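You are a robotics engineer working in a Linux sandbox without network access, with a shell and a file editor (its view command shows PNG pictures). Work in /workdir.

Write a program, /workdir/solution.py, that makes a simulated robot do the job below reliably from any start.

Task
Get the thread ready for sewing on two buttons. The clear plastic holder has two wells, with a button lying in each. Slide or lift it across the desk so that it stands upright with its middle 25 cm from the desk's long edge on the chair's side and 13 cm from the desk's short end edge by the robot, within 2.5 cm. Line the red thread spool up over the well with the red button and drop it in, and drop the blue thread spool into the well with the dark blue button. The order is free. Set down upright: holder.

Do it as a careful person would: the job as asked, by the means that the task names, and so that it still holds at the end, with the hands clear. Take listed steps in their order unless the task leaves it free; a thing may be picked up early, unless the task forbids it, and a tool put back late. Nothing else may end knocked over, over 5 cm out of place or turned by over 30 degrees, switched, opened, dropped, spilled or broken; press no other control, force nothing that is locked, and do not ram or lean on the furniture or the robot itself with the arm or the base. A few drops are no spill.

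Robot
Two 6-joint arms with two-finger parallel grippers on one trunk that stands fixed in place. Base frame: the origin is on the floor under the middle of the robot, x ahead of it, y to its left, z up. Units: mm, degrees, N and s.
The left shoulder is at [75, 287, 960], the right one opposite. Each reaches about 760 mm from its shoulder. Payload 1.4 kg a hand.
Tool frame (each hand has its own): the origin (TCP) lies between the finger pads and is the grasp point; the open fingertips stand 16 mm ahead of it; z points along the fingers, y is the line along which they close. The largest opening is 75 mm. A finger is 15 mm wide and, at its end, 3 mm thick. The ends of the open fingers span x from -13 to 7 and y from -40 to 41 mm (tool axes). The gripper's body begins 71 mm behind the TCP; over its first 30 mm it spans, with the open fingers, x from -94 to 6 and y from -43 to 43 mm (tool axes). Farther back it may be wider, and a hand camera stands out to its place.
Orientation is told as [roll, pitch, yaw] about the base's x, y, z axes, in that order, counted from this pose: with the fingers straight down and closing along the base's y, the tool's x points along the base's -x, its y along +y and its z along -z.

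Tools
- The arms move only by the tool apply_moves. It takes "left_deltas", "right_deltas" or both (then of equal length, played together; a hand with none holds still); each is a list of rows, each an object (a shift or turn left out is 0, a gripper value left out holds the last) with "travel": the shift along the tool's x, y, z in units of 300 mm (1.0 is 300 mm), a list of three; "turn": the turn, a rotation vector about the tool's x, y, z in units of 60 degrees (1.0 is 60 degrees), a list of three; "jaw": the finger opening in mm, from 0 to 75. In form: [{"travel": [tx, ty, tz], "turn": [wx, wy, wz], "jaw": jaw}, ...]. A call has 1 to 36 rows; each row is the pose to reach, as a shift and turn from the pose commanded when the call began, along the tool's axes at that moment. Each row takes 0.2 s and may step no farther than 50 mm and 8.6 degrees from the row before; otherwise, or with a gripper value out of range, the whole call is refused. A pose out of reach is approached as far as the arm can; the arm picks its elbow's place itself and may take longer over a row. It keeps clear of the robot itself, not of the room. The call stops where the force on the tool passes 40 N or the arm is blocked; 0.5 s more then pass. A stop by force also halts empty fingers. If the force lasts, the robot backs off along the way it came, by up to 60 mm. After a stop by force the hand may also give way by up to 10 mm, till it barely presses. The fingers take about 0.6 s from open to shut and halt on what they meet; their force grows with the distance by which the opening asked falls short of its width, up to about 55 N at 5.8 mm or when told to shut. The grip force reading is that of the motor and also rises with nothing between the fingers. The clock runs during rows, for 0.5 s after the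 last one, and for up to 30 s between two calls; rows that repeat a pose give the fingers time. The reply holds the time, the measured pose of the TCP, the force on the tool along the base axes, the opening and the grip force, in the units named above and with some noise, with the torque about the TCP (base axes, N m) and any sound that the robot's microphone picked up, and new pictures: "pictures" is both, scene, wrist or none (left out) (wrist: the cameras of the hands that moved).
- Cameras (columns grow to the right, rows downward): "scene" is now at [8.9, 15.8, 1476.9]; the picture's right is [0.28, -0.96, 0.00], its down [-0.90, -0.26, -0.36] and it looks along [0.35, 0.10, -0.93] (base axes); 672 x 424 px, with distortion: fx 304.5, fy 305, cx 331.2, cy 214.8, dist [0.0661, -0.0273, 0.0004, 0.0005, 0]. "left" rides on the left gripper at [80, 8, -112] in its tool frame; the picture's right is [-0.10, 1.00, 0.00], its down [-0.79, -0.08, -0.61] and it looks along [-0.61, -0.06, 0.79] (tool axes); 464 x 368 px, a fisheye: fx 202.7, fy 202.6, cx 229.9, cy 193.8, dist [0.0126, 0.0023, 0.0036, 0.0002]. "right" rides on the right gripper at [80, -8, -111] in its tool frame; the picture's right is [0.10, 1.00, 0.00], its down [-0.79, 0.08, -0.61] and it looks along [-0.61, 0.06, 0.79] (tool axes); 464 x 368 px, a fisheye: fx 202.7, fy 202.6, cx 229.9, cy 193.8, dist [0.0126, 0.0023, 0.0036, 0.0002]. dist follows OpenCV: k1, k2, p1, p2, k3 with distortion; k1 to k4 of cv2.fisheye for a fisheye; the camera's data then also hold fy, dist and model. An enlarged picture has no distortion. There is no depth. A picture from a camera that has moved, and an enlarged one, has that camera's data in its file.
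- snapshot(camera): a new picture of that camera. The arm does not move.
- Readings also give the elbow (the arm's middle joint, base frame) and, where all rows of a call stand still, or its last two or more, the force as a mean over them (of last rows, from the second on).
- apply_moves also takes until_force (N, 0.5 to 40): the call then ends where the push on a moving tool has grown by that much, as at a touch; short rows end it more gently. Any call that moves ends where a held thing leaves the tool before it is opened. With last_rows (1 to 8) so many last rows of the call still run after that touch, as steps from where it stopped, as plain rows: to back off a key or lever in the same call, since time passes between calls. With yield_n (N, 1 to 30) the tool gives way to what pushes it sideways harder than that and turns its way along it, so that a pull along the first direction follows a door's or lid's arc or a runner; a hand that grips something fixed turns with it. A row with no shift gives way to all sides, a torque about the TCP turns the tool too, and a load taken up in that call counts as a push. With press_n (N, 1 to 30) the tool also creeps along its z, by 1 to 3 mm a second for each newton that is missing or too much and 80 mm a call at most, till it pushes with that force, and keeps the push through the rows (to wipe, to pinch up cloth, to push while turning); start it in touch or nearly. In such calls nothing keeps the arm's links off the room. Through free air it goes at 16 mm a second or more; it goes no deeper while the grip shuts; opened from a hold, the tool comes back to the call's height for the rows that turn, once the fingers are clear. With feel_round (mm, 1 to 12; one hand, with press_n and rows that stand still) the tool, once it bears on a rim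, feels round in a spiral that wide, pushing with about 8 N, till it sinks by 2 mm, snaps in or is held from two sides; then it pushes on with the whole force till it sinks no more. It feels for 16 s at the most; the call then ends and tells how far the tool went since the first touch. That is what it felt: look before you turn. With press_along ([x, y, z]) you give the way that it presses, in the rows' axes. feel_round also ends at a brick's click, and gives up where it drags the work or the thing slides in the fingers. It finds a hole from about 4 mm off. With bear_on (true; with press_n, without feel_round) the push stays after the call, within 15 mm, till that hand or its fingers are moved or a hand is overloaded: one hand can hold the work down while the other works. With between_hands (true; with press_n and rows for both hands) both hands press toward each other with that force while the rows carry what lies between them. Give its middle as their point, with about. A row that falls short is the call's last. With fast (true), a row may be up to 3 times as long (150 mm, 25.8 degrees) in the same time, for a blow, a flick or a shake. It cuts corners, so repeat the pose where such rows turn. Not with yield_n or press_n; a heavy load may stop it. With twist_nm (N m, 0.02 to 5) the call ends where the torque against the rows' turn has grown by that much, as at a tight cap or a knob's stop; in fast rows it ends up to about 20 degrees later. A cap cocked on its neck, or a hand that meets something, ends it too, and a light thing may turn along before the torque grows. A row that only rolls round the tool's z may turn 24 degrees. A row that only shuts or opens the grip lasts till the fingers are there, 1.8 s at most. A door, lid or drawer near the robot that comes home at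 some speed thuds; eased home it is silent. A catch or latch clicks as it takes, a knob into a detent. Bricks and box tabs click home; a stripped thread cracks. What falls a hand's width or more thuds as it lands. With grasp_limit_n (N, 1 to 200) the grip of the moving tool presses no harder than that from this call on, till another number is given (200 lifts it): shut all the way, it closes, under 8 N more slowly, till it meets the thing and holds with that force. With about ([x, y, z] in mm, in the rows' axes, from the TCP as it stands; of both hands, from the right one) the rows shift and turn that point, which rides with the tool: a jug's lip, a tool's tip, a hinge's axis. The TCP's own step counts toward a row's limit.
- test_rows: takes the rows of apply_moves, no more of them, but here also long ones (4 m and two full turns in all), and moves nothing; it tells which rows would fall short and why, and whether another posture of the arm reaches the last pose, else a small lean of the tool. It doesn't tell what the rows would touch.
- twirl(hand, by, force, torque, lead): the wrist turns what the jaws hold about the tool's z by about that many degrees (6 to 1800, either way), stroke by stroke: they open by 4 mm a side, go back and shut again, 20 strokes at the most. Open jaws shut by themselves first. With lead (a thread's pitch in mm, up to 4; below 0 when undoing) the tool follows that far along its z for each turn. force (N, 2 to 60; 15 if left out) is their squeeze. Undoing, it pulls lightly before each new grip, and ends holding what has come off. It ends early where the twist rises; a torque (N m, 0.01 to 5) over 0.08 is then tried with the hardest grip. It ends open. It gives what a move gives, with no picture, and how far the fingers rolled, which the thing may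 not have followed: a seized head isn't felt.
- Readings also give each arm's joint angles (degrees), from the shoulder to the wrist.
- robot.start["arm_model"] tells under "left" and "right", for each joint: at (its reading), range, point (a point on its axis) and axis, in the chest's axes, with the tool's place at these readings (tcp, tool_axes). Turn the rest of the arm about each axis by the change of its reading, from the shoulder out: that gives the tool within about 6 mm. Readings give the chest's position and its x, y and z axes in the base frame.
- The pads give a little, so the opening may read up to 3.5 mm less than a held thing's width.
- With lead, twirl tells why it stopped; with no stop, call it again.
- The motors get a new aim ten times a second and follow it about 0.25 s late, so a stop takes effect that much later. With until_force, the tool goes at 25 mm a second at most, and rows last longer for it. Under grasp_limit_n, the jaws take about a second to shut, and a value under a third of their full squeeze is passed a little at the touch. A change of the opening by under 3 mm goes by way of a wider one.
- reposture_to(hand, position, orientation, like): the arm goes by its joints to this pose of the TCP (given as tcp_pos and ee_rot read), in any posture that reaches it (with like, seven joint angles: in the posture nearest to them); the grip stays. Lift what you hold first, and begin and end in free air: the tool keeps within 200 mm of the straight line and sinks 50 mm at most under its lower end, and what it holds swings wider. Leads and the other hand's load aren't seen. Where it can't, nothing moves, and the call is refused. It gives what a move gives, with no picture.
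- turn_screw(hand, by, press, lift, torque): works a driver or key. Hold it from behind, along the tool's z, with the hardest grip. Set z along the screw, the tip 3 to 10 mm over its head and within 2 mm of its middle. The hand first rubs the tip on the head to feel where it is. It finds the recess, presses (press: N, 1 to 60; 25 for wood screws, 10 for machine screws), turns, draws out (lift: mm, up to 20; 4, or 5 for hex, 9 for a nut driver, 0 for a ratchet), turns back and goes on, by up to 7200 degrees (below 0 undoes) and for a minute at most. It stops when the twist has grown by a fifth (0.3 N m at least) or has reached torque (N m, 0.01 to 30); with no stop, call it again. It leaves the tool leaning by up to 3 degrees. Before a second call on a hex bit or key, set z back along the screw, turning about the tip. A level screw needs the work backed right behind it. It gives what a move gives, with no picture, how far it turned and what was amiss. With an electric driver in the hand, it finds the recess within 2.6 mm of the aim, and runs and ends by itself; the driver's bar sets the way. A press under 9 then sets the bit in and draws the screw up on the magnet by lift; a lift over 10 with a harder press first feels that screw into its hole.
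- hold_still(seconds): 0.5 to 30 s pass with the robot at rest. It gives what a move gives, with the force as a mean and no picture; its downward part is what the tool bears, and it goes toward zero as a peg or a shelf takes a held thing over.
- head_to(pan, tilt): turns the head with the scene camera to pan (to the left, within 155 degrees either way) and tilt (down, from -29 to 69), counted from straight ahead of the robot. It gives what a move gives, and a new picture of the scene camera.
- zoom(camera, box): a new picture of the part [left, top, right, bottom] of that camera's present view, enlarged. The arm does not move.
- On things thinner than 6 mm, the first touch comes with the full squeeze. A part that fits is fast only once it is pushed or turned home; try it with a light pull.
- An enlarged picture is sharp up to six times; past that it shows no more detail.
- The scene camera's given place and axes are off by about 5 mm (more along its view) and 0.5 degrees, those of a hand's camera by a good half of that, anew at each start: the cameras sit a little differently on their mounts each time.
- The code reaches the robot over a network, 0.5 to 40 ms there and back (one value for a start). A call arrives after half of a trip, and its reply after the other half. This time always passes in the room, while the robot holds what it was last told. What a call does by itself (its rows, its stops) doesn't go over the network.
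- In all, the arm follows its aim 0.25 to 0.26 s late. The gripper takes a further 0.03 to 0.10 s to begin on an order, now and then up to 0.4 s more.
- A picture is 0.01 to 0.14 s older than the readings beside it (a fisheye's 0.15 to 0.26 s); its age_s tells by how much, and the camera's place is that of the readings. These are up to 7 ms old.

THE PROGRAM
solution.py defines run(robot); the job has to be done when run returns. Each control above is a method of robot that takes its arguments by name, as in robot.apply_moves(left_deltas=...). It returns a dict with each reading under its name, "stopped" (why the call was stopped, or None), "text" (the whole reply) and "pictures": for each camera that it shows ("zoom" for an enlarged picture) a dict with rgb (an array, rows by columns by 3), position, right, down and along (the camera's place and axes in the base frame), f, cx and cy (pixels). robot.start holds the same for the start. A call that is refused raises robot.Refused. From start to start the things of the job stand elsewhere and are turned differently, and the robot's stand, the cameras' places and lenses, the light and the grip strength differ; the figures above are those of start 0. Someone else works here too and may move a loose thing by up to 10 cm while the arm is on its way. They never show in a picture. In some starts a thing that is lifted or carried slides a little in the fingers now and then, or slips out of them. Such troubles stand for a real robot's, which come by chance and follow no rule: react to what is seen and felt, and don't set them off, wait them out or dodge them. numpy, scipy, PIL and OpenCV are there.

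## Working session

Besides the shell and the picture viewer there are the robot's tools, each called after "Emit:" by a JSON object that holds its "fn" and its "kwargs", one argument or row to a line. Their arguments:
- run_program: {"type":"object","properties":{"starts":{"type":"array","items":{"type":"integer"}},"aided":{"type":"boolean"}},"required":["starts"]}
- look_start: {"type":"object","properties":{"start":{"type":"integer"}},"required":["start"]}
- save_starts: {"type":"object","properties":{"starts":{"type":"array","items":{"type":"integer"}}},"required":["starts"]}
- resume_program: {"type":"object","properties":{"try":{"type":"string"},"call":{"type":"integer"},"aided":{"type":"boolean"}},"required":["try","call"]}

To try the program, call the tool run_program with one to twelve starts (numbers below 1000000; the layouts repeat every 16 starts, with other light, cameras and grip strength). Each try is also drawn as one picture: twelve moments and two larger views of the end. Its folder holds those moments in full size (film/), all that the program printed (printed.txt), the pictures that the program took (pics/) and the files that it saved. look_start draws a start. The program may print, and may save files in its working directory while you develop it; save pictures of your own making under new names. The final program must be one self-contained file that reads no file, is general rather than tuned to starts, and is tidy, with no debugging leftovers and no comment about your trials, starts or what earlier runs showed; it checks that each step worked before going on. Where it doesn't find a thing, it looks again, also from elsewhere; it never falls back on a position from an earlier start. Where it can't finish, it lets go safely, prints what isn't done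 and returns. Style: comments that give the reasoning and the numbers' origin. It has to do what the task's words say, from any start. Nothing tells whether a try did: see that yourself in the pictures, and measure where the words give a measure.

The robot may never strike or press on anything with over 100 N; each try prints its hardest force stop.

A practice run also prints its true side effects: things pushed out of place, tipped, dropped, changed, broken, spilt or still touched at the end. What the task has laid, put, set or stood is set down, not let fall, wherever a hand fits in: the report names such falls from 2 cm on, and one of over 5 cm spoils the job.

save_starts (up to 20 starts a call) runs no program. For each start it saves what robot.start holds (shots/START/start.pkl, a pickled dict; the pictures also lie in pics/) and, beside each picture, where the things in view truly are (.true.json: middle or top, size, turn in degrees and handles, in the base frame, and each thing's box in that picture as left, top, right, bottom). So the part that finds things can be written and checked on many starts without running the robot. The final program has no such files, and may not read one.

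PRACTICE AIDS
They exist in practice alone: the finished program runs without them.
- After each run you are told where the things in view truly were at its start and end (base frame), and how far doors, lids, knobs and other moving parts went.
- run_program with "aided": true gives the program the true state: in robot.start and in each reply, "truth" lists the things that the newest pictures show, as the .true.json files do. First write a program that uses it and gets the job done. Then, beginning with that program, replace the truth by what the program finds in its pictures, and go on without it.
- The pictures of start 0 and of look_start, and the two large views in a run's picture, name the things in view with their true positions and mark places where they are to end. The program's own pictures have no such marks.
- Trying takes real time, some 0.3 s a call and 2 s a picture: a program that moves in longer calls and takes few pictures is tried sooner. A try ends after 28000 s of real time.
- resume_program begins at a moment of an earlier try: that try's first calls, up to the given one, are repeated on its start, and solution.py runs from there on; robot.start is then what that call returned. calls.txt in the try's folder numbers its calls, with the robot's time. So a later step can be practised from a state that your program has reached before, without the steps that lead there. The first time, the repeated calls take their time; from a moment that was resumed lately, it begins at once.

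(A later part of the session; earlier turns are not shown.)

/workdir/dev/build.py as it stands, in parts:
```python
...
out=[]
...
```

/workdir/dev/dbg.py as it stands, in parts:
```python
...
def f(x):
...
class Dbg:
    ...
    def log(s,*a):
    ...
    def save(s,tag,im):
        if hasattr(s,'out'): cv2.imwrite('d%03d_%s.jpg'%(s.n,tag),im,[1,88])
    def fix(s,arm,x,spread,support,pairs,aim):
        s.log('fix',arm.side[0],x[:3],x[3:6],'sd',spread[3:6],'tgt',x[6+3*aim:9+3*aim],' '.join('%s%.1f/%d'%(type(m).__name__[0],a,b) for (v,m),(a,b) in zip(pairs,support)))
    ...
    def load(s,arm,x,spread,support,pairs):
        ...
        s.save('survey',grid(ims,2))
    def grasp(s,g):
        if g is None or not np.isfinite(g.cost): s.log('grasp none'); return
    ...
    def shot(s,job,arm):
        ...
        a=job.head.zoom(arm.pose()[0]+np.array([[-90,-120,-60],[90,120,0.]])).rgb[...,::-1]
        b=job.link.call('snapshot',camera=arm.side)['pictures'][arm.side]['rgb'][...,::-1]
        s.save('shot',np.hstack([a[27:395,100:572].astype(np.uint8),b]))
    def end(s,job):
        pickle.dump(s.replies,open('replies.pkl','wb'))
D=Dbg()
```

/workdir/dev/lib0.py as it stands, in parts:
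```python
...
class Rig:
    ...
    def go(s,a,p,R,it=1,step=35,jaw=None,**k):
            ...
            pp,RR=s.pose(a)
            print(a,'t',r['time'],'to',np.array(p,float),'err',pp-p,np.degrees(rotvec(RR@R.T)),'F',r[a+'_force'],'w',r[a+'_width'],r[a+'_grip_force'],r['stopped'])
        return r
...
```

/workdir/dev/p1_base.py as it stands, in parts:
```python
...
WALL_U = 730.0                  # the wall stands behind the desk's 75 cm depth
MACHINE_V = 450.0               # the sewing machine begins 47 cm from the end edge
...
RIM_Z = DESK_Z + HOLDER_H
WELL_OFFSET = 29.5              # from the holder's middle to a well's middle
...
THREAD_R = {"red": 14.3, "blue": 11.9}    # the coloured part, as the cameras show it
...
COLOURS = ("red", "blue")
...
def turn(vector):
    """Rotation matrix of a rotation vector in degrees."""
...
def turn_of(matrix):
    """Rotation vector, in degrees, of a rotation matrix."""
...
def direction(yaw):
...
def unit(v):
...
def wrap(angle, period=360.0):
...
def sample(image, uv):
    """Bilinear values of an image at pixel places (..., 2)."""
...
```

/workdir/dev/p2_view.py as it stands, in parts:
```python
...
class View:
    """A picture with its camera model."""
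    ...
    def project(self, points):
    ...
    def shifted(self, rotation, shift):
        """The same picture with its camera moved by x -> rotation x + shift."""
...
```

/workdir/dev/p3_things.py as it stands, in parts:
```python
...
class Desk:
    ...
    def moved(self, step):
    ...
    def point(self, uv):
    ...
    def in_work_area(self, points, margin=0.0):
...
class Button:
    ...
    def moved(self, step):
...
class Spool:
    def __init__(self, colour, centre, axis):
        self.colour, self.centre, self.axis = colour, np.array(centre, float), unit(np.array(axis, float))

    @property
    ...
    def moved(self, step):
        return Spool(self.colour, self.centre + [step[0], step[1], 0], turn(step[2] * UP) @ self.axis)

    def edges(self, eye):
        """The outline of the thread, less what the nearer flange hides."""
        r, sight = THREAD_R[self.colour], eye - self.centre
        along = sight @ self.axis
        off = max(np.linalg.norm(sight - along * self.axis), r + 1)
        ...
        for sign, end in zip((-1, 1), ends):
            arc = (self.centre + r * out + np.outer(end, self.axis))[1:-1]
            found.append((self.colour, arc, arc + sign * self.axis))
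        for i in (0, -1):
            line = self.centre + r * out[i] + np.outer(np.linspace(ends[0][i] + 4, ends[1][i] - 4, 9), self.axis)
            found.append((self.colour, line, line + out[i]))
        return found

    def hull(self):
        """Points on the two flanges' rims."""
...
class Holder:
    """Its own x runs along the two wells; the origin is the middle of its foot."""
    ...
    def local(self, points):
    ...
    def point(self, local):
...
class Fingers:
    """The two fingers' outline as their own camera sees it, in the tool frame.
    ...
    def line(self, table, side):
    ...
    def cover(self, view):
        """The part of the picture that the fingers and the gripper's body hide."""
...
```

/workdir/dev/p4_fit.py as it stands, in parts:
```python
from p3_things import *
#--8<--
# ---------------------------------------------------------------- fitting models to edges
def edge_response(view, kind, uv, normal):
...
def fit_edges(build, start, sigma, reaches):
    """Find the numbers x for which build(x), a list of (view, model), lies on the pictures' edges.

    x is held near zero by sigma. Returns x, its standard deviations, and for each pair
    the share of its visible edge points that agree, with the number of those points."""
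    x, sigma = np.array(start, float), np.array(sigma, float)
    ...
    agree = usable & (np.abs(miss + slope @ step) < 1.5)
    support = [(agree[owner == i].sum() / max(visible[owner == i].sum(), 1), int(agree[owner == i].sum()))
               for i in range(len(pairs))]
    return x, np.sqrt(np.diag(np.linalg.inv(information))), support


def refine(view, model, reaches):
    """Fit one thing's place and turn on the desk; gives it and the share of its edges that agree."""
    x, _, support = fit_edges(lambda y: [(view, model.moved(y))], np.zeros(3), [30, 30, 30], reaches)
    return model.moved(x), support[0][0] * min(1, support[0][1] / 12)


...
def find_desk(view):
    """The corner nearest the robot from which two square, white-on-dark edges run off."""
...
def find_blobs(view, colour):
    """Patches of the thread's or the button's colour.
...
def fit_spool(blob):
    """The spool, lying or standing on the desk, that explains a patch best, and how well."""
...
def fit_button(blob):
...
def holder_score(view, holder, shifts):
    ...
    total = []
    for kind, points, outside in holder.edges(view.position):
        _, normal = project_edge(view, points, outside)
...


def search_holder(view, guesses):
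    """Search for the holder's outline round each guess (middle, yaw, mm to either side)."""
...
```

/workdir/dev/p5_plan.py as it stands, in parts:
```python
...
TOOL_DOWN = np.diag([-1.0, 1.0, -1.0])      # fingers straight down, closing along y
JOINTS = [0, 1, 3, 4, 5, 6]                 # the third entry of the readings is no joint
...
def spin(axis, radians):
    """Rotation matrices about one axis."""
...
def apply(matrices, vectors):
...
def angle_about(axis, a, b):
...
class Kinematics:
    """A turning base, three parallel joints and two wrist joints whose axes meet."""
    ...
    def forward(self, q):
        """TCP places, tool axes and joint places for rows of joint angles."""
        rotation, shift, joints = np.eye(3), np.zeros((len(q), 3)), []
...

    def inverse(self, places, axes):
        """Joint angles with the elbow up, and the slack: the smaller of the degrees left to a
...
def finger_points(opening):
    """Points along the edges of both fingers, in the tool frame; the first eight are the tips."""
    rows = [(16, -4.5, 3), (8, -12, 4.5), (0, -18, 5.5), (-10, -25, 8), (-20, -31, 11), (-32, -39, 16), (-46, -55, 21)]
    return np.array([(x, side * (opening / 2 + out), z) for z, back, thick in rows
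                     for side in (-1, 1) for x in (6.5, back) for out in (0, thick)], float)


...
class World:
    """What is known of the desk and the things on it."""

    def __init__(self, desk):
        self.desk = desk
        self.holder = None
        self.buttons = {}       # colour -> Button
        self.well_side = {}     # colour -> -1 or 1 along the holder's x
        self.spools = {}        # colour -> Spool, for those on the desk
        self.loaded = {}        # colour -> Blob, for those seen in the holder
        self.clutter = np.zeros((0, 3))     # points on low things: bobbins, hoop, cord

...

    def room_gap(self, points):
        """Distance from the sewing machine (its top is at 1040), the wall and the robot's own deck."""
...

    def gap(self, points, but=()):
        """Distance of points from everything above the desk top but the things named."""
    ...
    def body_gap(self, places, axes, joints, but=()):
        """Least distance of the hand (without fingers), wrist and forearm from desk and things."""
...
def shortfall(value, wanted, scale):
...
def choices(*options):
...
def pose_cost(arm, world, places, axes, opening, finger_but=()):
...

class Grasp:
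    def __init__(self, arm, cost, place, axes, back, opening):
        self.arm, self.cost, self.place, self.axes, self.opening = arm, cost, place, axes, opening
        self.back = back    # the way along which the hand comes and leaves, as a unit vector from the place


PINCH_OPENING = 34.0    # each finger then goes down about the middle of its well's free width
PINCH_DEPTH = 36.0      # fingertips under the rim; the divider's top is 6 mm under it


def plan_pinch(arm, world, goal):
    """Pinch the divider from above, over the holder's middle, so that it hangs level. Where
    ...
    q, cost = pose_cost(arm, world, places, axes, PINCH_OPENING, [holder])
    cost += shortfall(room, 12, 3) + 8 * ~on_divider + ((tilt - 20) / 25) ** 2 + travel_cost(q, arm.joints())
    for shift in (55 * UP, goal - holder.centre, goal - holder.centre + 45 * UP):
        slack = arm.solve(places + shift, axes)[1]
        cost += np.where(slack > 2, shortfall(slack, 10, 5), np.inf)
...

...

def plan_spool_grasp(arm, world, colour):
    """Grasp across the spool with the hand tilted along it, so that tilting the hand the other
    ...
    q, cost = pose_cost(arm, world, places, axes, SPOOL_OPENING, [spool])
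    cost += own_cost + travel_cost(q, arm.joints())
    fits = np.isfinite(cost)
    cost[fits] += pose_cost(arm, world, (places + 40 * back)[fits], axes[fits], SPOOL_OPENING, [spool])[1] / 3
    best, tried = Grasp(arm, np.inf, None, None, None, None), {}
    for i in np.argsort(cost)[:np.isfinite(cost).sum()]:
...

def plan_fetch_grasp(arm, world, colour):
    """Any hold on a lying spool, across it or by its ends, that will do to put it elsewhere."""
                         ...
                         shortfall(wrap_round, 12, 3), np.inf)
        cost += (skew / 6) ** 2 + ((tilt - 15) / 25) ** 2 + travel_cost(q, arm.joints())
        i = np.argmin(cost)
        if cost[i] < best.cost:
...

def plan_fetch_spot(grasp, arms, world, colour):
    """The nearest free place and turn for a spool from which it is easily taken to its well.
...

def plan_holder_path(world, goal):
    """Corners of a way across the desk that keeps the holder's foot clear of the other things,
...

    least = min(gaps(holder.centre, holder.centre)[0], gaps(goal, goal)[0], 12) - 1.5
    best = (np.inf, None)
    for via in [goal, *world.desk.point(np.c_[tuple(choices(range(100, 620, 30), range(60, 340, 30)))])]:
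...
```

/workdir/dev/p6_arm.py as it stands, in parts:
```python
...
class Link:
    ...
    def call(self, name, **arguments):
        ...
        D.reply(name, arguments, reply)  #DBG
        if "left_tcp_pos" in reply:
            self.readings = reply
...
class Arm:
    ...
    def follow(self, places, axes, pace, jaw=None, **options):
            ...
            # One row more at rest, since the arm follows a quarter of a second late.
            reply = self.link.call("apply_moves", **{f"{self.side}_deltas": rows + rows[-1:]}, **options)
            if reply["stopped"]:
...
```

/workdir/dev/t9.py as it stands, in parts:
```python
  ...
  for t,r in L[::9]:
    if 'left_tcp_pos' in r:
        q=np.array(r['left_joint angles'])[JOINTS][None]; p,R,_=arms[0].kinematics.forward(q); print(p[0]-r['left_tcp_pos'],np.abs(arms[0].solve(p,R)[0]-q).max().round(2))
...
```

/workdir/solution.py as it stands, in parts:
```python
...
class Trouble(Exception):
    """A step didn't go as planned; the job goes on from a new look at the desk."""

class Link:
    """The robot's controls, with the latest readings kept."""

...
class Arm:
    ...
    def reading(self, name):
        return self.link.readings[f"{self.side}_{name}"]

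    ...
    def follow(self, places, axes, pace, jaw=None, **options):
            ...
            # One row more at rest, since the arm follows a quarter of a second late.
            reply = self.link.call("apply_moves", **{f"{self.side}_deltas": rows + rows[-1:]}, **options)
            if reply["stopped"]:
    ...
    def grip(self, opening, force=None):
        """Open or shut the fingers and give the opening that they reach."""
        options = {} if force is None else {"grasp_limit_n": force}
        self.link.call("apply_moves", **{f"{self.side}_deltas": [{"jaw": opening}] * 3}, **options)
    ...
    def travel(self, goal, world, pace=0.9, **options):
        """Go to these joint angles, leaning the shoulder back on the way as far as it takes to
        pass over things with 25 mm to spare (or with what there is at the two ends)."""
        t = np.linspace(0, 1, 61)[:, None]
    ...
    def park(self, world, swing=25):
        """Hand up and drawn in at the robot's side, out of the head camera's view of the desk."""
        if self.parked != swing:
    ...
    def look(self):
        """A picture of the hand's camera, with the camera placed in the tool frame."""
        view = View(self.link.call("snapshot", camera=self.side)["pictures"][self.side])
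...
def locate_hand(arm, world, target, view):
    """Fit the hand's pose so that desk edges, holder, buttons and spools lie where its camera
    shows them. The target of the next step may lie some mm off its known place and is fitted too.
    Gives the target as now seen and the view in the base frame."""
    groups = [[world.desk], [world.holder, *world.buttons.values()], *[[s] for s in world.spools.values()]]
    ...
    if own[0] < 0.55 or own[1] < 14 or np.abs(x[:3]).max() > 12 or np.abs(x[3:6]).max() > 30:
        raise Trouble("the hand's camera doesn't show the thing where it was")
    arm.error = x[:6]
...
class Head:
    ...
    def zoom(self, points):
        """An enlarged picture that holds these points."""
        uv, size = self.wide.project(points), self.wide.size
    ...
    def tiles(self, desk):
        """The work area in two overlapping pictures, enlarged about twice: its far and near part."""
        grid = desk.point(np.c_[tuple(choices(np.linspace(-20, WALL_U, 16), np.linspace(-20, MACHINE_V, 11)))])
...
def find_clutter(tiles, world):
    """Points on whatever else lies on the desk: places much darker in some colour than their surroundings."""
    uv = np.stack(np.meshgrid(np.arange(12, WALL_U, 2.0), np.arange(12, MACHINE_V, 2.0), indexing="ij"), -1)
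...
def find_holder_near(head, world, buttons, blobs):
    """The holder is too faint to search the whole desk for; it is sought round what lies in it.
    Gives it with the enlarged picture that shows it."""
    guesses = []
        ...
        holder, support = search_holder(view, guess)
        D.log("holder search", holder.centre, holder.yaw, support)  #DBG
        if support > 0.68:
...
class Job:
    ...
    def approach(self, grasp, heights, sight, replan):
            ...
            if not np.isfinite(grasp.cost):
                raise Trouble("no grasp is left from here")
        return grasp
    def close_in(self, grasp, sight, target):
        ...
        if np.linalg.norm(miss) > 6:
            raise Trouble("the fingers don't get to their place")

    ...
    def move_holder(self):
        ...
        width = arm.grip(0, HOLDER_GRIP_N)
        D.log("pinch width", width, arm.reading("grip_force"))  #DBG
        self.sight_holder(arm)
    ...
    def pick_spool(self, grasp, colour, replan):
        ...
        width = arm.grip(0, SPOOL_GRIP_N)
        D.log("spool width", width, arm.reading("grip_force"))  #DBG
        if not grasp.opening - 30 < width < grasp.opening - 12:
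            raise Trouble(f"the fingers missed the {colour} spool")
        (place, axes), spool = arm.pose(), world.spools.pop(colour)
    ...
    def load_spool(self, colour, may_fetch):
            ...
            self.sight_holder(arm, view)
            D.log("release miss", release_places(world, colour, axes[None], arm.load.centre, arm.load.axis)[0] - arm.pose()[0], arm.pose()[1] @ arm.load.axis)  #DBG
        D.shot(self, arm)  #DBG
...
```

View /tmp/m.png

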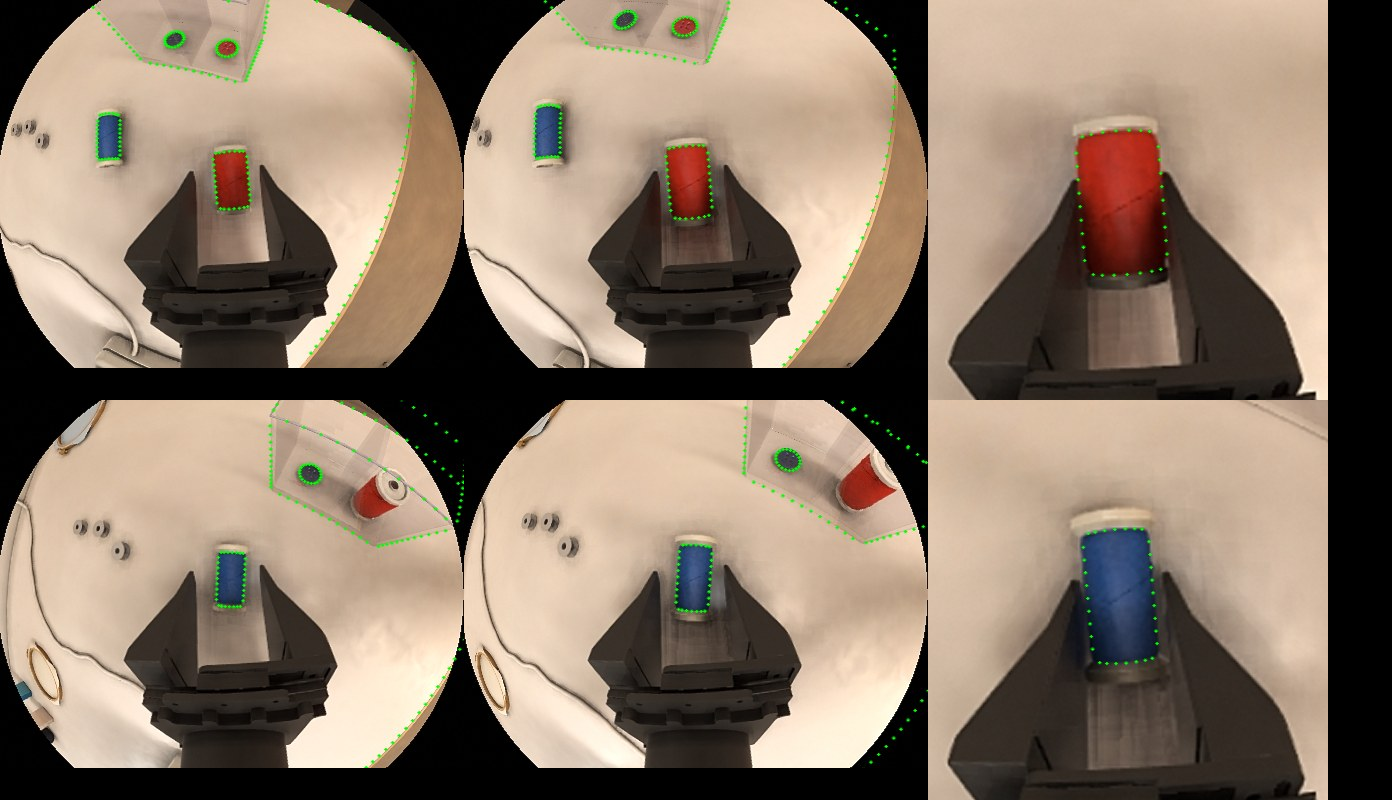

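```bash
cd /workdir/dev; python3 build.py; cat >> /workdir/solution.py <<'EOF'

def _run(robot):
    job=Job(robot); job.look(); w=job.world; arm=job.arms[0]
    sp=w.spools['red']
    for tilt,roll,opening in ((0,0,48),(-32,0,48),(-32,-8,48),(-32,8,48),(-16,0,48),(32,0,48)):
        axes=hand_axes(sp.yaw,tilt,roll)
        low=placed(np.zeros((1,3)),axes[None],finger_points(opening))[0,:,2].min()
        place=at_height(sp.centre,DESK_Z-low)
        arm.travel_to(place+55*UP,axes,w,jaw=opening)
        arm.settle(place+45*UP,axes,2.5); job.sight_spool(arm,'red')
        place=at_height(w.spools['red'].centre,DESK_Z-low)
        arm.settle(place+30*UP,axes,2.5); job.sight_spool(arm,'red')
        arm.settle(place+15*UP,axes,2.0,pace=0.3); job.sight_spool(arm,'red')
        e0=arm.error[5]
        for k in range(12):
            arm.shift(-2.5*UP,0.2)
            job.sight_spool(arm,'red')
            p,a=arm.pose()
            lo=placed(p[None],a[None],finger_points(opening))[0,:,2].min()-DESK_Z
            D.log('EXP',tilt,roll,'low',lo,'readz',arm.read_pose()[0][2],'errz',arm.error[5],'F',arm.reading('force'))
            if arm.error[5]-e0>4.5: break
        for k in range(4):
            arm.shift(6*UP,0.2)
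            job.sight_spool(arm,'red')
            p,a=arm.pose()
            lo=placed(p[None],a[None],finger_points(opening))[0,:,2].min()-DESK_Z
            D.log('EXPUP',tilt,roll,'low',lo,'readz',arm.read_pose()[0][2],'errz',arm.error[5],'F',arm.reading('force'))
        arm.settle(place+60*UP,axes,3)
EOF
```

```text
1422 lines
```

Emit:
{"fn": "run_program", "kwargs": {
  "starts": [0],
  "aided": true
}}

```text
start 0: the program ran to its end; ended at 270 s after 267 calls; force stops 0; side effects: none; picture: runs/006_start0/film.png
truly, at the start (base frame, mm): case holder middle [500.0, -86.0, 787.0], turned -45.0 degrees; sewing desk right end top [474.0, 163.0, 735.0], turned -45.0 degrees; thread spool middle [460.0, 177.0, 750.0], turned -60.0 degrees; case holder first cell top [479.0, -65.0, 739.0], turned -45.0 degrees; thread spool middle [552.0, 85.0, 750.0], turned -60.0 degrees; case holder second cell top [521.0, -106.0, 739.0], turned -45.0 degrees; coat button middle [479.0, -65.0, 741.0], turned -45.0 degrees
truly, at the end (base frame, mm): case holder middle [500.0, -86.0, 787.0], turned -45.0 degrees; sewing desk right end top [474.0, 163.0, 735.0], turned -45.0 degrees; thread spool middle [460.0, 177.0, 750.0], turned -60.0 degrees; case holder first cell top [479.0, -65.0, 739.0], turned -45.0 degrees; thread spool middle [552.0, 85.0, 750.0], turned -60.0 degrees; case holder second cell top [521.0, -106.0, 739.0], turned -45.0 degrees; coat button middle [479.0, -65.0, 741.0], turned -45.0 degrees; sewing machine power switch middle [641.0, 360.0, 821.0], slid to -0.0 (shut 0.0, open 10.0); bobbin middle [665.0, 14.0, 741.0], turned -45.0 degrees; handwheel middle [653.0, 335.0, 957.0], turned to -0.0 degrees (shut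 0.0, open 360.0); coat button middle [521.0, -106.0, 741.0], turned -45.0 degrees; bobbin middle [688.0, -26.0, 741.0], turned -45.0 degrees; bobbin winder latch middle [672.0, 354.0, 1027.0], slid to 0.0 (shut 0.0, open 7.0); bobbin middle [728.0, -49.0, 741.0], turned -45.0 degrees; bobbin winder shaft middle [691.0, 373.0, 1023.0], turned to -0.0 degrees (shut 0.0, open 360.0); sewing machine cord middle [821.0, 43.0, 747.0]
truly, parts that move: handwheel turns from 0 (shut) to 360 (open) degrees: -0 at the start, -0 to -0 on the way, -0 at the end; bobbin winder latch slides from 0 (shut) to 7 (open) mm: 0 at the start, 0 to 0 on the way, 0 at the end; sewing machine power switch slides from 0 (shut) to 10 (open) mm: -0 at the start, -0 to -0 on the way, -0 at the end; bobbin winder shaft turns from 0 (shut) to 360 (open) degrees: -0 at the start, -0 to -0 on the way, -0 at the end; dot stitch key slides from 0 (shut) to 2 (open) mm: -0 at the start, -0 to -0 on the way, -0 at the end; button stitch key slides from 0 (shut) to 2 (open) mm: -0 at the start, -0 to -0 on the way, -0 at the end; cross stitch key slides from 0 (shut) to 2 (open) mm: -0 at the start, -0 to -0 on the way, -0 at the end; speed slider slides from 0 (shut) to 58 (open) mm: 0 at the start, 0 to 0 on the way, 0 at the end
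```

```bash
cd /workdir/runs/006_start0; grep EXP dbg.txt | cut -c11-100 | awk '{printf "%s | ", $0; if (NR%2==0) print ""}' | sed 's/low //g; s/readz //g; s/errz //g'
```

```text
EXP 0 0 10.72 758.30 4.09 F [0.20 0.20 1.30] | EXP 0 0 10.07 755.60 5.74 F [-0.90 -0.30 1.60] | 
EXP 0 0 6.75 752.40 5.49 F [-0.10 -0.20 1.50] | EXP 0 0 2.33 749.80 4.10 F [0.20 0.40 1.40] | 
EXP 0 0 1.92 749.30 4.20 F [-1.90 0.20 2.20] | EXP 0 0 1.46 748.90 4.18 F [-2.70 1.00 4.70] | 
EXP 0 0 1.46 748.70 4.39 F [-3.60 1.10 4.70] | EXP 0 0 1.54 748.70 4.51 F [-4.20 1.00 6.10] | 
EXP 0 0 1.40 748.50 4.56 F [-5.00 1.50 6.90] | EXP 0 0 1.52 748.40 4.75 F [-5.20 1.60 8.60] | 
EXP 0 0 1.55 748.40 4.74 F [-3.90 1.00 9.40] | EXP 0 0 1.95 748.20 5.38 F [-5.80 2.30 10.50] | 
EXPUP 0 0 2.05 748.60 5.08 F [-4.60 1.40 7.40] | EXPUP 0 0 1.70 748.90 4.41 F [-2.70 0.50 5.40] | 
EXPUP 0 0 1.74 749.30 4.00 F [-2.30 1.00 2.60] | EXPUP 0 0 1.89 749.70 3.75 F [-0.50 1.40 -0.40] | 
EXP -32 0 12.99 756.80 7.34 F [-1.50 -0.50 1.70] | EXP -32 0 9.44 753.30 7.19 F [-2.60 -0.30 1.30] | 
EXP -32 0 7.44 751.00 7.45 F [-2.40 -0.30 0.60] | EXP -32 0 6.42 750.30 7.34 F [-0.70 0.10 2.00] | 
EXP -32 0 3.96 747.80 7.32 F [-1.50 0.00 1.70] | EXP -32 0 4.10 747.70 7.58 F [-4.40 -0.10 3.60] | 
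EXP -32 0 3.95 747.60 7.49 F [-4.10 0.60 3.40] | EXP -32 0 3.66 747.10 7.63 F [-6.60 0.80 6.30] | 
EXP -32 0 3.75 747.00 7.78 F [-5.10 0.90 6.10] | EXP -32 0 3.76 746.80 7.94 F [-5.00 1.40 6.10] | 
EXP -32 0 4.07 746.60 8.39 F [-5.60 2.00 8.00] | EXP -32 0 4.01 746.40 8.45 F [-5.60 1.00 7.80] | 
EXPUP -32 0 4.22 746.90 8.15 F [-2.90 1.30 4.70] | EXPUP -32 0 4.32 747.40 7.75 F [-0.80 1.10 1.90] | 
EXPUP -32 0 4.40 747.80 7.40 F [3.80 1.00 0.90] | EXPUP -32 0 4.19 748.20 6.82 F [5.50 1.00 -2.20] | 
EXP -32 -8 11.79 758.70 7.35 F [-4.00 -0.30 1.90] | EXP -32 -8 8.89 755.70 7.29 F [-3.50 -0.30 1.70] | 
EXP -32 -8 6.08 752.90 7.26 F [-4.60 -0.30 2.30] | EXP -32 -8 4.22 751.10 7.24 F [-4.30 -0.10 2.80] | 
EXP -32 -8 3.44 750.30 7.38 F [-3.80 -0.10 2.20] | EXP -32 -8 3.39 750.10 7.48 F [-5.30 0.30 3.60] | 
EXP -32 -8 3.53 749.80 7.77 F [-4.10 0.40 4.40] | EXP -32 -8 3.73 749.70 7.97 F [-5.70 0.10 5.20] | 
EXP -32 -8 3.68 749.50 8.04 F [-4.80 -0.10 5.80] | EXP -32 -8 3.60 749.40 8.02 F [-4.70 0.30 6.50] | 
EXP -32 -8 3.55 749.20 8.15 F [-5.60 0.80 7.40] | EXP -32 -8 3.70 748.90 8.50 F [-5.90 1.00 8.90] | 
EXPUP -32 -8 3.69 749.20 8.17 F [-2.20 1.30 5.20] | EXPUP -32 -8 3.57 749.40 7.87 F [-0.30 1.70 3.50] | 
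EXPUP -32 -8 3.45 749.80 7.35 F [3.20 2.60 0.50] | EXPUP -32 -8 3.66 750.50 7.04 F [3.80 0.60 -1.10] | 
EXP -32 8 13.87 761.60 6.72 F [-3.00 -0.10 1.90] | EXP -32 8 11.34 758.80 7.02 F [-4.60 0.10 2.00] | 
EXP -32 8 7.46 755.20 6.85 F [-4.40 0.60 1.80] | EXP -32 8 5.67 753.00 7.19 F [-5.90 0.30 1.90] | 
EXP -32 8 4.79 752.00 7.17 F [-2.50 1.30 2.20] | EXP -32 8 4.95 751.90 7.42 F [-5.70 0.40 3.40] | 
EXP -32 8 4.75 751.80 7.33 F [-7.10 0.20 4.10] | EXP -32 8 4.98 751.70 7.65 F [-5.60 0.70 4.40] | 
EXP -32 8 4.66 751.50 7.55 F [-6.60 0.80 5.10] | EXP -32 8 4.70 751.20 7.92 F [-5.80 0.50 6.80] | 
EXP -32 8 4.54 751.00 7.92 F [-5.80 1.30 6.90] | EXP -32 8 4.46 750.60 8.33 F [-2.50 1.90 7.10] | 
EXPUP -32 8 4.44 751.10 7.79 F [0.40 1.70 4.20] | EXPUP -32 8 4.63 751.60 7.47 F [0.80 0.80 2.80] | 
EXPUP -32 8 4.68 752.10 7.03 F [4.20 1.50 0.50] | EXPUP -32 8 4.79 752.30 6.87 F [7.10 1.20 -1.50] | 
EXP -16 0 13.81 758.30 7.23 F [-2.60 -0.80 1.10] | EXP -16 0 12.96 756.60 8.19 F [-3.10 0.10 2.00] | 
EXP -16 0 9.26 753.60 7.39 F [1.80 0.20 1.20] | EXP -16 0 7.19 751.40 7.51 F [0.40 -0.40 1.20] | 
EXP -16 0 5.13 749.30 7.56 F [-0.50 -0.20 2.00] | EXP -16 0 5.16 749.20 7.61 F [-1.40 0.50 2.30] | 
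EXP -16 0 5.08 749.00 7.73 F [-2.80 0.30 4.10] | EXP -16 0 5.15 749.00 7.87 F [-3.50 0.20 5.90] | 
EXP -16 0 5.26 748.60 8.35 F [-4.30 1.40 6.10] | EXP -16 0 5.31 748.50 8.58 F [-5.00 1.00 7.00] | 
EXP -16 0 5.28 748.30 8.69 F [-4.60 2.20 7.90] | EXP -16 0 4.90 748.10 8.50 F [-6.60 2.20 8.10] | 
EXPUP -16 0 4.90 748.40 8.25 F [-3.10 0.70 6.90] | EXPUP -16 0 5.20 748.80 8.14 F [2.50 0.60 3.80] | 
EXPUP -16 0 5.38 749.30 7.79 F [3.20 0.60 1.10] | EXPUP -16 0 5.14 749.80 7.06 F [6.00 0.20 -1.70] | 
EXP 32 0 12.22 766.70 -1.95 F [-2.40 1.50 2.00] | EXP 32 0 11.38 765.70 -1.86 F [-1.50 0.10 1.40] | 
EXP 32 0 10.77 764.90 -1.79 F [-0.40 -1.20 1.30] | EXP 32 0 8.07 762.30 -1.88 F [0.10 -1.30 1.60] | 
EXP 32 0 4.56 758.50 -1.45 F [-3.20 1.40 1.20] | EXP 32 0 2.09 756.00 -1.52 F [-0.30 0.50 1.80] | 
EXP 32 0 0.83 754.90 -1.60 F [-0.80 0.50 2.50] | EXP 32 0 0.73 754.80 -1.57 F [-3.60 1.80 3.10] | 
EXP 32 0 0.74 754.60 -1.34 F [-4.90 1.00 4.20] | EXP 32 0 0.71 754.50 -1.25 F [-5.20 2.00 5.10] | 
EXP 32 0 0.58 754.20 -1.08 F [-4.50 1.90 7.10] | EXP 32 0 0.70 754.20 -0.92 F [-3.10 1.30 8.90] | 
EXPUP 32 0 0.60 754.50 -1.29 F [-2.70 0.80 6.20] | EXPUP 32 0 0.50 754.70 -1.60 F [-1.10 0.60 3.10] | 
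EXPUP 32 0 0.72 755.30 -2.04 F [0.60 -0.90 0.70] | EXPUP 32 0 0.49 755.40 -2.28 F [4.70 -2.50 -2.00] | 
```

```bash
cd /workdir/dev; cat > lagfit.py <<'EOF'
import sys,pickle,numpy as np
sys.path.insert(0,'/workdir/dev')
from p5_plan import *
np.set_printoptions(precision=1,suppress=True,linewidth=200)
run=sys.argv[1]; st=int(run.split('start')[1])
start=pickle.load(open(f'/workdir/shots/{st}/start.pkl','rb'))
R=pickle.load(open(f'/workdir/runs/{run}/replies.pkl','rb'))
def rp(r,s): return np.array(r[s+'_tcp_pos']),Rotation.from_euler("xyz",r[s+'_ee_rot'],degrees=True).as_matrix()@TOOL_DOWN
import matplotlib; matplotlib.use('Agg'); import matplotlib.pyplot as plt
fig,ax=plt.subplots(7,2,figsize=(14,11))
for c,s in enumerate(('left','right')):
    K=Kinematics(start,s); p,a=rp(start,s); rows=[]; qprev=K.inverse(p[None],a[None])[0][0]
    for n,(name,args,r) in enumerate(R,1):
        if name=='apply_moves' and s+'_deltas' in args:
            d=args[s+'_deltas'][-1]
            p,a=p+a@np.array(d.get('travel',[0,0,0]))*300, a@turn(np.array(d.get('turn',[0,0,0]))*60)
            pr,ar=rp(r,s)
            qc=K.inverse(p[None],a[None])[0][0]; qr=K.inverse(pr[None],ar[None])[0][0]
            rows.append((n,*(qc-qr),*(qr-qprev),*(p-pr),*r[s+'_force'])); qprev=qr
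    rows=np.array(rows)
    for j in range(6):
        ax[j,c].scatter(rows[:,0],rows[:,1+j],c=np.where(rows[:,7+j]>0.3,'r',np.where(rows[:,7+j]<-0.3,'b','0.7')),s=12); ax[j,c].grid()
    ax[6,c].plot(rows[:,0],rows[:,15],'.-'); ax[6,c].plot(rows[:,0],rows[:,18],'.-'); ax[6,c].grid()
plt.tight_layout(); plt.savefig('/tmp/lag.png',dpi=80)
EOF
python3 lagfit.py 005_start0
```

```text
Traceback (most recent call last):
  File "/workdir/dev/lagfit.py", line 9, in <module>
    import matplotlib; matplotlib.use('Agg'); import matplotlib.pyplot as plt
    ^^^^^^^^^^^^^^^^^
ModuleNotFoundError: No module named 'matplotlib'
```

View /tmp/lag.png

```text
The path /tmp/lag.png does not exist. Please provide a valid path.
```

```bash
cd /workdir/dev; cat > plot.py <<'EOF'
import cv2,numpy as np
def panel(series,w=680,h=140,title=''):
    im=np.full((h,w,3),255,np.uint8)
    xs=np.concatenate([s[0] for s in series]); ys=np.concatenate([s[1] for s in series])
    x0,x1=xs.min(),xs.max()+1e-6; y0,y1=min(ys.min(),0),max(ys.max(),0)+1e-6
    X=lambda x:int(45+(x-x0)/(x1-x0)*(w-55)); Y=lambda y:int(h-14-(y-y0)/(y1-y0)*(h-22))
    cv2.line(im,(45,Y(0)),(w,Y(0)),(180,180,180))
    for y in (y0,y1): cv2.putText(im,'%.1f'%y,(2,Y(y)+4),0,0.4,(0,0,0))
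    for x in np.linspace(x0,x1,8): cv2.putText(im,'%.0f'%x,(X(x)-8,h-2),0,0.35,(0,0,0))
    cv2.putText(im,title,(50,12),0,0.4,(0,0,0))
    for x,y,c in series:
        for i in range(len(x)): cv2.circle(im,(X(x[i]),Y(y[i])),2,c[i] if isinstance(c,list) else c,-1)
    return im
EOF
python3 - <<'EOF'
import re
s=open('/workdir/dev/lagfit.py').read()
s=s.replace("import matplotlib; matplotlib.use('Agg'); import matplotlib.pyplot as plt\nfig,ax=plt.subplots(7,2,figsize=(14,11))","from plot import *\ncols=[]")
s=s[:s.index("    for j in range(6):")]+'''    P=[panel([(rows[:,0],rows[:,1+j],[(0,0,255) if d>0.3 else (255,0,0) if d<-0.3 else (170,170,170) for d in rows[:,7+j]])],title=f'{s} j{j}') for j in range(6)]
    P.append(panel([(rows[:,0],rows[:,15],(0,128,0)),(rows[:,0],rows[:,18],(200,0,200))],title='lag z, Fz'))
    cols.append(np.vstack(P))
cv2.imwrite('/tmp/lag.png',np.hstack(cols))
'''
open('/workdir/dev/lagfit.py','w').write(s)
EOF
python3 lagfit.py 005_start0
```

```text
(no output)
```

View /tmp/lag.png

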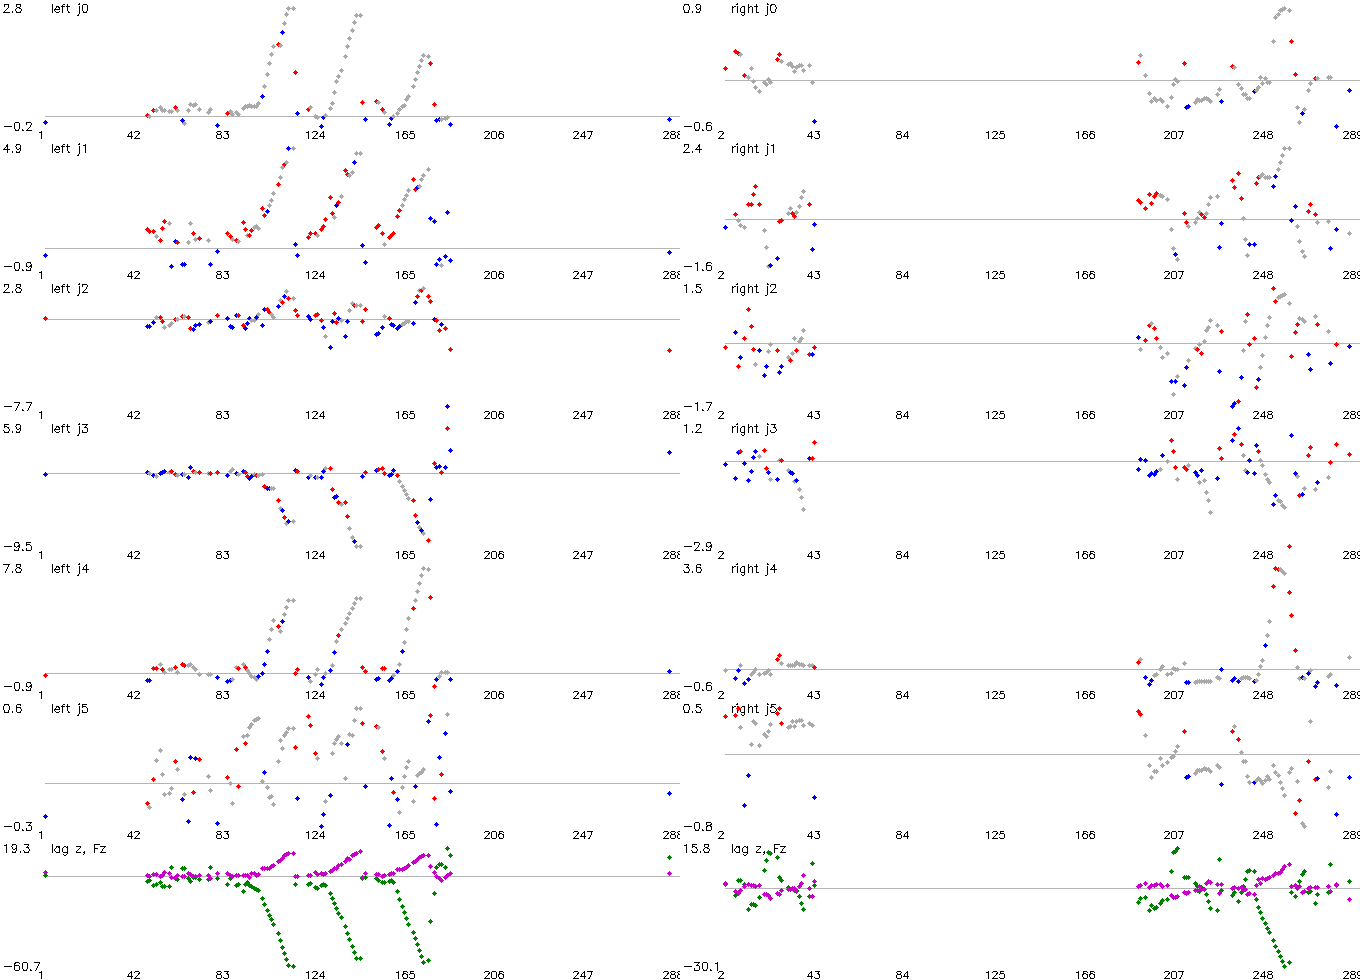

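View /workdir/runs/005_start0/d287_survey.jpg

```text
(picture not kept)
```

```bash
cd /workdir/dev; mkdir -p old; cp p*.py old/; python3 - <<'EOF'
import re
def sub(fn,a,b):
    s=open(fn).read(); assert s.count(a)==1,(fn,a,s.count(a)); open(fn,'w').write(s.replace(a,b))
# spool size as a nuisance number
sub('p3_things.py','''    def __init__(self, colour, centre, axis):
        self.colour, self.centre, self.axis = colour, np.array(centre, float), unit(np.array(axis, float))
''','''    def __init__(self, colour, centre, axis, size=1.0):
        self.colour, self.centre, self.axis = colour, np.array(centre, float), unit(np.array(axis, float))
        self.size = size    # the thread looks a few per cent larger or smaller with the light
''')
sub('p3_things.py','''        return Spool(self.colour, self.centre + [step[0], step[1], 0], turn(step[2] * UP) @ self.axis)
''','''        size = 1 + step[3] / 100 if len(step) > 3 else 1.0
        return Spool(self.colour, self.centre + [step[0], step[1], 0], turn(step[2] * UP) @ self.axis, size)
''')
sub('p3_things.py','''        r, sight = THREAD_R[self.colour], eye - self.centre
''','''        r, sight = THREAD_R[self.colour], (eye - self.centre) / self.size
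''')
sub('p3_things.py','''            arc = (self.centre + r * out + np.outer(end, self.axis))[1:-1]
''','''            arc = self.centre + self.size * (r * out + np.outer(end, self.axis))[1:-1]
''')
sub('p3_things.py','''            line = self.centre + r * out[i] + np.outer(np.linspace(ends[0][i] + 4, ends[1][i] - 4, 9), self.axis)
''','''            steps = np.linspace(ends[0][i] + 4, ends[1][i] - 4, 9)
            line = self.centre + self.size * (r * out[i] + np.outer(steps, self.axis))
''')
sub('p4_fit.py','''    x is held near zero by sigma. Returns x, its standard deviations, and for each pair
    the share of its visible edge points that agree, with the number of those points."""''','''    x is held near zero by sigma. Gives x and, for each pair, how many of the model's edge points
    agree with the picture and how many are in view."""''')
sub('p4_fit.py','''    support = [(agree[owner == i].sum() / max(visible[owner == i].sum(), 1), int(agree[owner == i].sum()))
               for i in range(len(pairs))]
    return x, np.sqrt(np.diag(np.linalg.inv(information))), support
''','''    D.spread = np.sqrt(np.diag(np.linalg.inv(information)))  #DBG
    return x, np.bincount(owner, agree), np.bincount(owner, visible)
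''')
sub('p4_fit.py','''    x, _, support = fit_edges(lambda y: [(view, model.moved(y))], np.zeros(3), [30, 30, 30], reaches)
    return model.moved(x), support[0][0] * min(1, support[0][1] / 12)
''','''    x, agree, shown = fit_edges(lambda y: [(view, model.moved(y))], np.zeros(3), [30, 30, 30], reaches)
    return model.moved(x), agree[0] / max(shown[0], 12)
''')
sub('p4_fit.py','from p3_things import *\n','from p3_things import *\nfrom dbg import D\n')
sub('p5_plan.py','''    """Points along the edges of both fingers, in the tool frame; the first eight are the tips."""
    rows = [(16, -4.5, 3), (8, -12, 4.5), (0, -18, 5.5), (-10, -25, 8), (-20, -31, 11), (-32, -39, 16), (-46, -55, 21)]
''','''    """Points along the edges of both fingers, in the tool frame; the first eight are the tips.
    The rows (z, x of the back edge, thickness) follow the outline in the hand camera's picture;
    the tip is a little fuller, as the heights at which a tilted finger touches the desk give it."""
    rows = [(17, -9, 3), (8, -13, 4.5), (0, -18, 5.5), (-10, -25, 8), (-20, -31, 11), (-32, -39, 16), (-46, -55, 21)]
''')
sub('p5_plan.py','''        self.loaded = {}        # colour -> Blob, for those seen in the holder
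''','''        self.loaded = {}        # colour -> the side of the well in which that spool is seen
        self.dropped = set()    # the colours that have been let go over their well
''')
sub('p5_plan.py','''    def room_gap(self, points):''','''    def without(self, colour):
        """The same world with that spool taken off the desk."""
        other = copy.copy(self)
        other.spools = {c: spool for c, spool in self.spools.items() if c != colour}
        return other

    def room_gap(self, points):''')
s=open('p5_plan.py').read()
i=s.index('def plan_fetch_spot'); j=s.index('def plan_holder_path')
s=s[:i]+'''def plan_spot(grasp, spool, arms, world):
    """For a spool held by this grasp, the nearest free place and turn from which it is easily
    taken to its well with the holder at its goal. Gives the pose in which to set it down there;
    the cost of that pose is the cost of the grasp that is to follow."""
    u, v, swing = choices(range(110, 451, 35), range(110, 351, 35), range(-90, 91, 30))
    spots = world.desk.point(np.c_[u, v]) + (spool.centre[2] - DESK_Z) * UP
    swings = spin(UP, np.radians(swing))
    places, axes = spots + apply(swings, grasp.place - spool.centre), swings @ grasp.axes
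    now, later = world.without(spool.colour), world.without(spool.colour)
    later.holder = Holder(world.goal(), world.holder.yaw)
    free = np.minimum(now.gap(spots), later.gap(spots)) > 60     # half a spool and a finger's room
    cost = pose_cost(grasp.arm, now, places, axes, grasp.opening)[1]
    cost += np.where(free, np.linalg.norm(spots - spool.centre, axis=1) / 40 + np.abs(swing) / 30, np.inf)
    least, best = np.inf, Grasp(grasp.arm)
    for i in np.argsort(cost)[:60]:
        if cost[i] < least:
            later.spools[spool.colour] = Spool(spool.colour, spots[i], swings[i] @ spool.axis)
            next_cost = min(60, *(plan_spool_grasp(arm, later, spool.colour).cost for arm in arms))
            if cost[i] + 1.5 * next_cost < least:
                least = cost[i] + 1.5 * next_cost
                best = Grasp(grasp.arm, next_cost, places[i], axes[i], swings[i] @ grasp.back, grasp.opening)
    return best


'''+s[j:]
s=s.replace('Grasp(arm, np.inf, None, None, None, None)','Grasp(arm)')
s=s.replace('''    def __init__(self, arm, cost, place, axes, back, opening):
''','''    """A pose of a hand at a thing. The cost is infinite where there is none."""

    def __init__(self, arm, cost=np.inf, place=None, axes=None, back=None, opening=None):
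''')
open('p5_plan.py','w').write(s)
sub('p5_plan.py','''    least = min(gaps(holder.centre, holder.centre)[0], gaps(goal, goal)[0], 12) - 1.5
''','''    least = min(gaps(holder.centre, holder.centre)[0], 12) - 1.5
''')
EOF
cat > p6_arm.py <<'EOF'
from p5_plan import *
from dbg import *
#--8<--
# ---------------------------------------------------------------- moving an arm
class Trouble(Exception):
    """A step didn't go as planned; the job goes on from a new look at the desk."""


class Link:
    """The robot's controls, with the latest readings kept."""

    def __init__(self, robot):
        self.robot, self.readings = robot, robot.start

    def call(self, name, **arguments):
        try:
            reply = getattr(self.robot, name)(**arguments)
        except self.robot.Refused as refusal:
            raise Trouble(f"{name} was refused: {refusal}") from refusal
        D.reply(name, arguments, reply)  #DBG
        if "left_tcp_pos" in reply:
            self.readings = reply
        return reply


CLEARANCE = 25.0    # on long ways: 10 mm for the readings' error, 10 for the joints' lag, 5 to spare


class Arm:
    """There are three poses of a hand. The commanded one (aim) leads the read one by up to 15 mm
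    of friction. The read one is up to 10 mm and 6 degrees off the true one; that error is measured
    with the hand's camera. The poses that go in and out of the methods here are true ones."""

    def __init__(self, link, side):
        self.link, self.side = link, side
        self.kinematics = Kinematics(link.robot.start, side)
        self.aim = self.read_pose()
        self.drag = 8.0             # how far the aim leads the hand on a free way down; measured as it goes
        self.error = np.zeros(6)    # turn (degrees) and shift (mm) from the read hand to the true one
        self.sighted = None         # the read pose at which that error was measured
        self.mount = None           # how far the camera sits from its stated place, in the tool frame
        self.hold = None            # the Hold on a spool, if there is one
        self.parked = None

    def reading(self, name):
        return self.link.readings[f"{self.side}_{name}"]

    def joints(self):
        return np.array(self.reading("joint angles"))[JOINTS]

    def read_pose(self):
        axes = Rotation.from_euler("xyz", self.reading("ee_rot"), degrees=True).as_matrix() @ TOOL_DOWN
        return np.array(self.reading("tcp_pos")), axes

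    def pose(self, change=0.0):
        error = self.error + change
        place, axes = self.read_pose()
        return place + error[3:], turn(error[:3]) @ axes

    def lag(self):
        return self.aim[0] - self.read_pose()[0]

    def doubt(self):
        """How far the error may have changed since it was measured; it changes with the posture."""
        share = 1.0
        if self.sighted is not None:
            place, axes = self.read_pose()
            way = np.linalg.norm(place - self.sighted[0]) + 3 * np.linalg.norm(turn_of(axes @ self.sighted[1].T))
            share = min(1.0, 0.15 + way / 300)
        return share * np.array([4.0, 4.0, 4.0, 8.0, 8.0, 8.0])

    def solve(self, places, axes):
        return self.kinematics.inverse(places - self.error[3:], turn(-self.error[:3]) @ axes)

    def reachable(self, places, axes):
        """Those of the places, in their order, that the hand reaches with these axes."""
        return places[self.solve(places, np.tile(axes, (len(places), 1, 1)))[1] > 1]

    def follow(self, places, axes, pace, jaw=None):
        """Lead the aim through these poses, easing in and out.
        At pace 1 a row is 40 mm or 7 degrees, four fifths of what is allowed."""
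        places, turns = np.array([self.aim[0], *places]), Rotation.from_matrix([self.aim[1], *axes])
        steps = np.maximum(np.linalg.norm(np.diff(places, axis=0), axis=1) / 40,
                           np.degrees((turns[:-1].inv() * turns[1:]).magnitude()) / 7) / pace
        length = np.r_[0, np.cumsum(steps + 1e-6)]
        count = int(np.ceil(length[-1])) + (length[-1] > 1) * 2
        strides = np.minimum(np.minimum(np.arange(1, count + 1), np.arange(count, 0, -1)), 3.0)
        marks = np.minimum(np.cumsum(strides) / strides.sum() * length[-1], length[-1])
        places = np.array([np.interp(marks, length, c) for c in places.T]).T
        poses = list(zip(places, Slerp(length, turns)(marks).as_matrix()))
        self.parked = None
        while poses:
            part, poses, (origin, frame) = poses[:35], poses[35:], self.aim
            rows = [{"travel": list(frame.T @ (place - origin) / 300), "turn": list(turn_of(frame.T @ turned) / 60),
                     **({} if jaw is None else {"jaw": jaw})} for place, turned in part]
            # One row more at rest, since the arm follows a quarter of a second late.
            stopped = self.link.call("apply_moves", **{f"{self.side}_deltas": rows + rows[-1:]})["stopped"]
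            self.aim = self.read_pose() if stopped else part[-1]
            D.moved(self)  #DBG
            if stopped:
                raise Trouble(f"the {self.side} arm stopped: {stopped}")

    def move(self, place, axes, pace, relax=True, jaw=None):
        """Go straight toward a pose. To relax is to give up the lag that pulls the other way."""
        now, axes_now = self.pose()
        shift, lag = place - now, self.lag()
        if relax:
            shift -= lag * (lag * shift < -2 * np.abs(lag))
        self.follow([self.aim[0] + shift], [axes @ axes_now.T @ self.aim[1]], pace, jaw)
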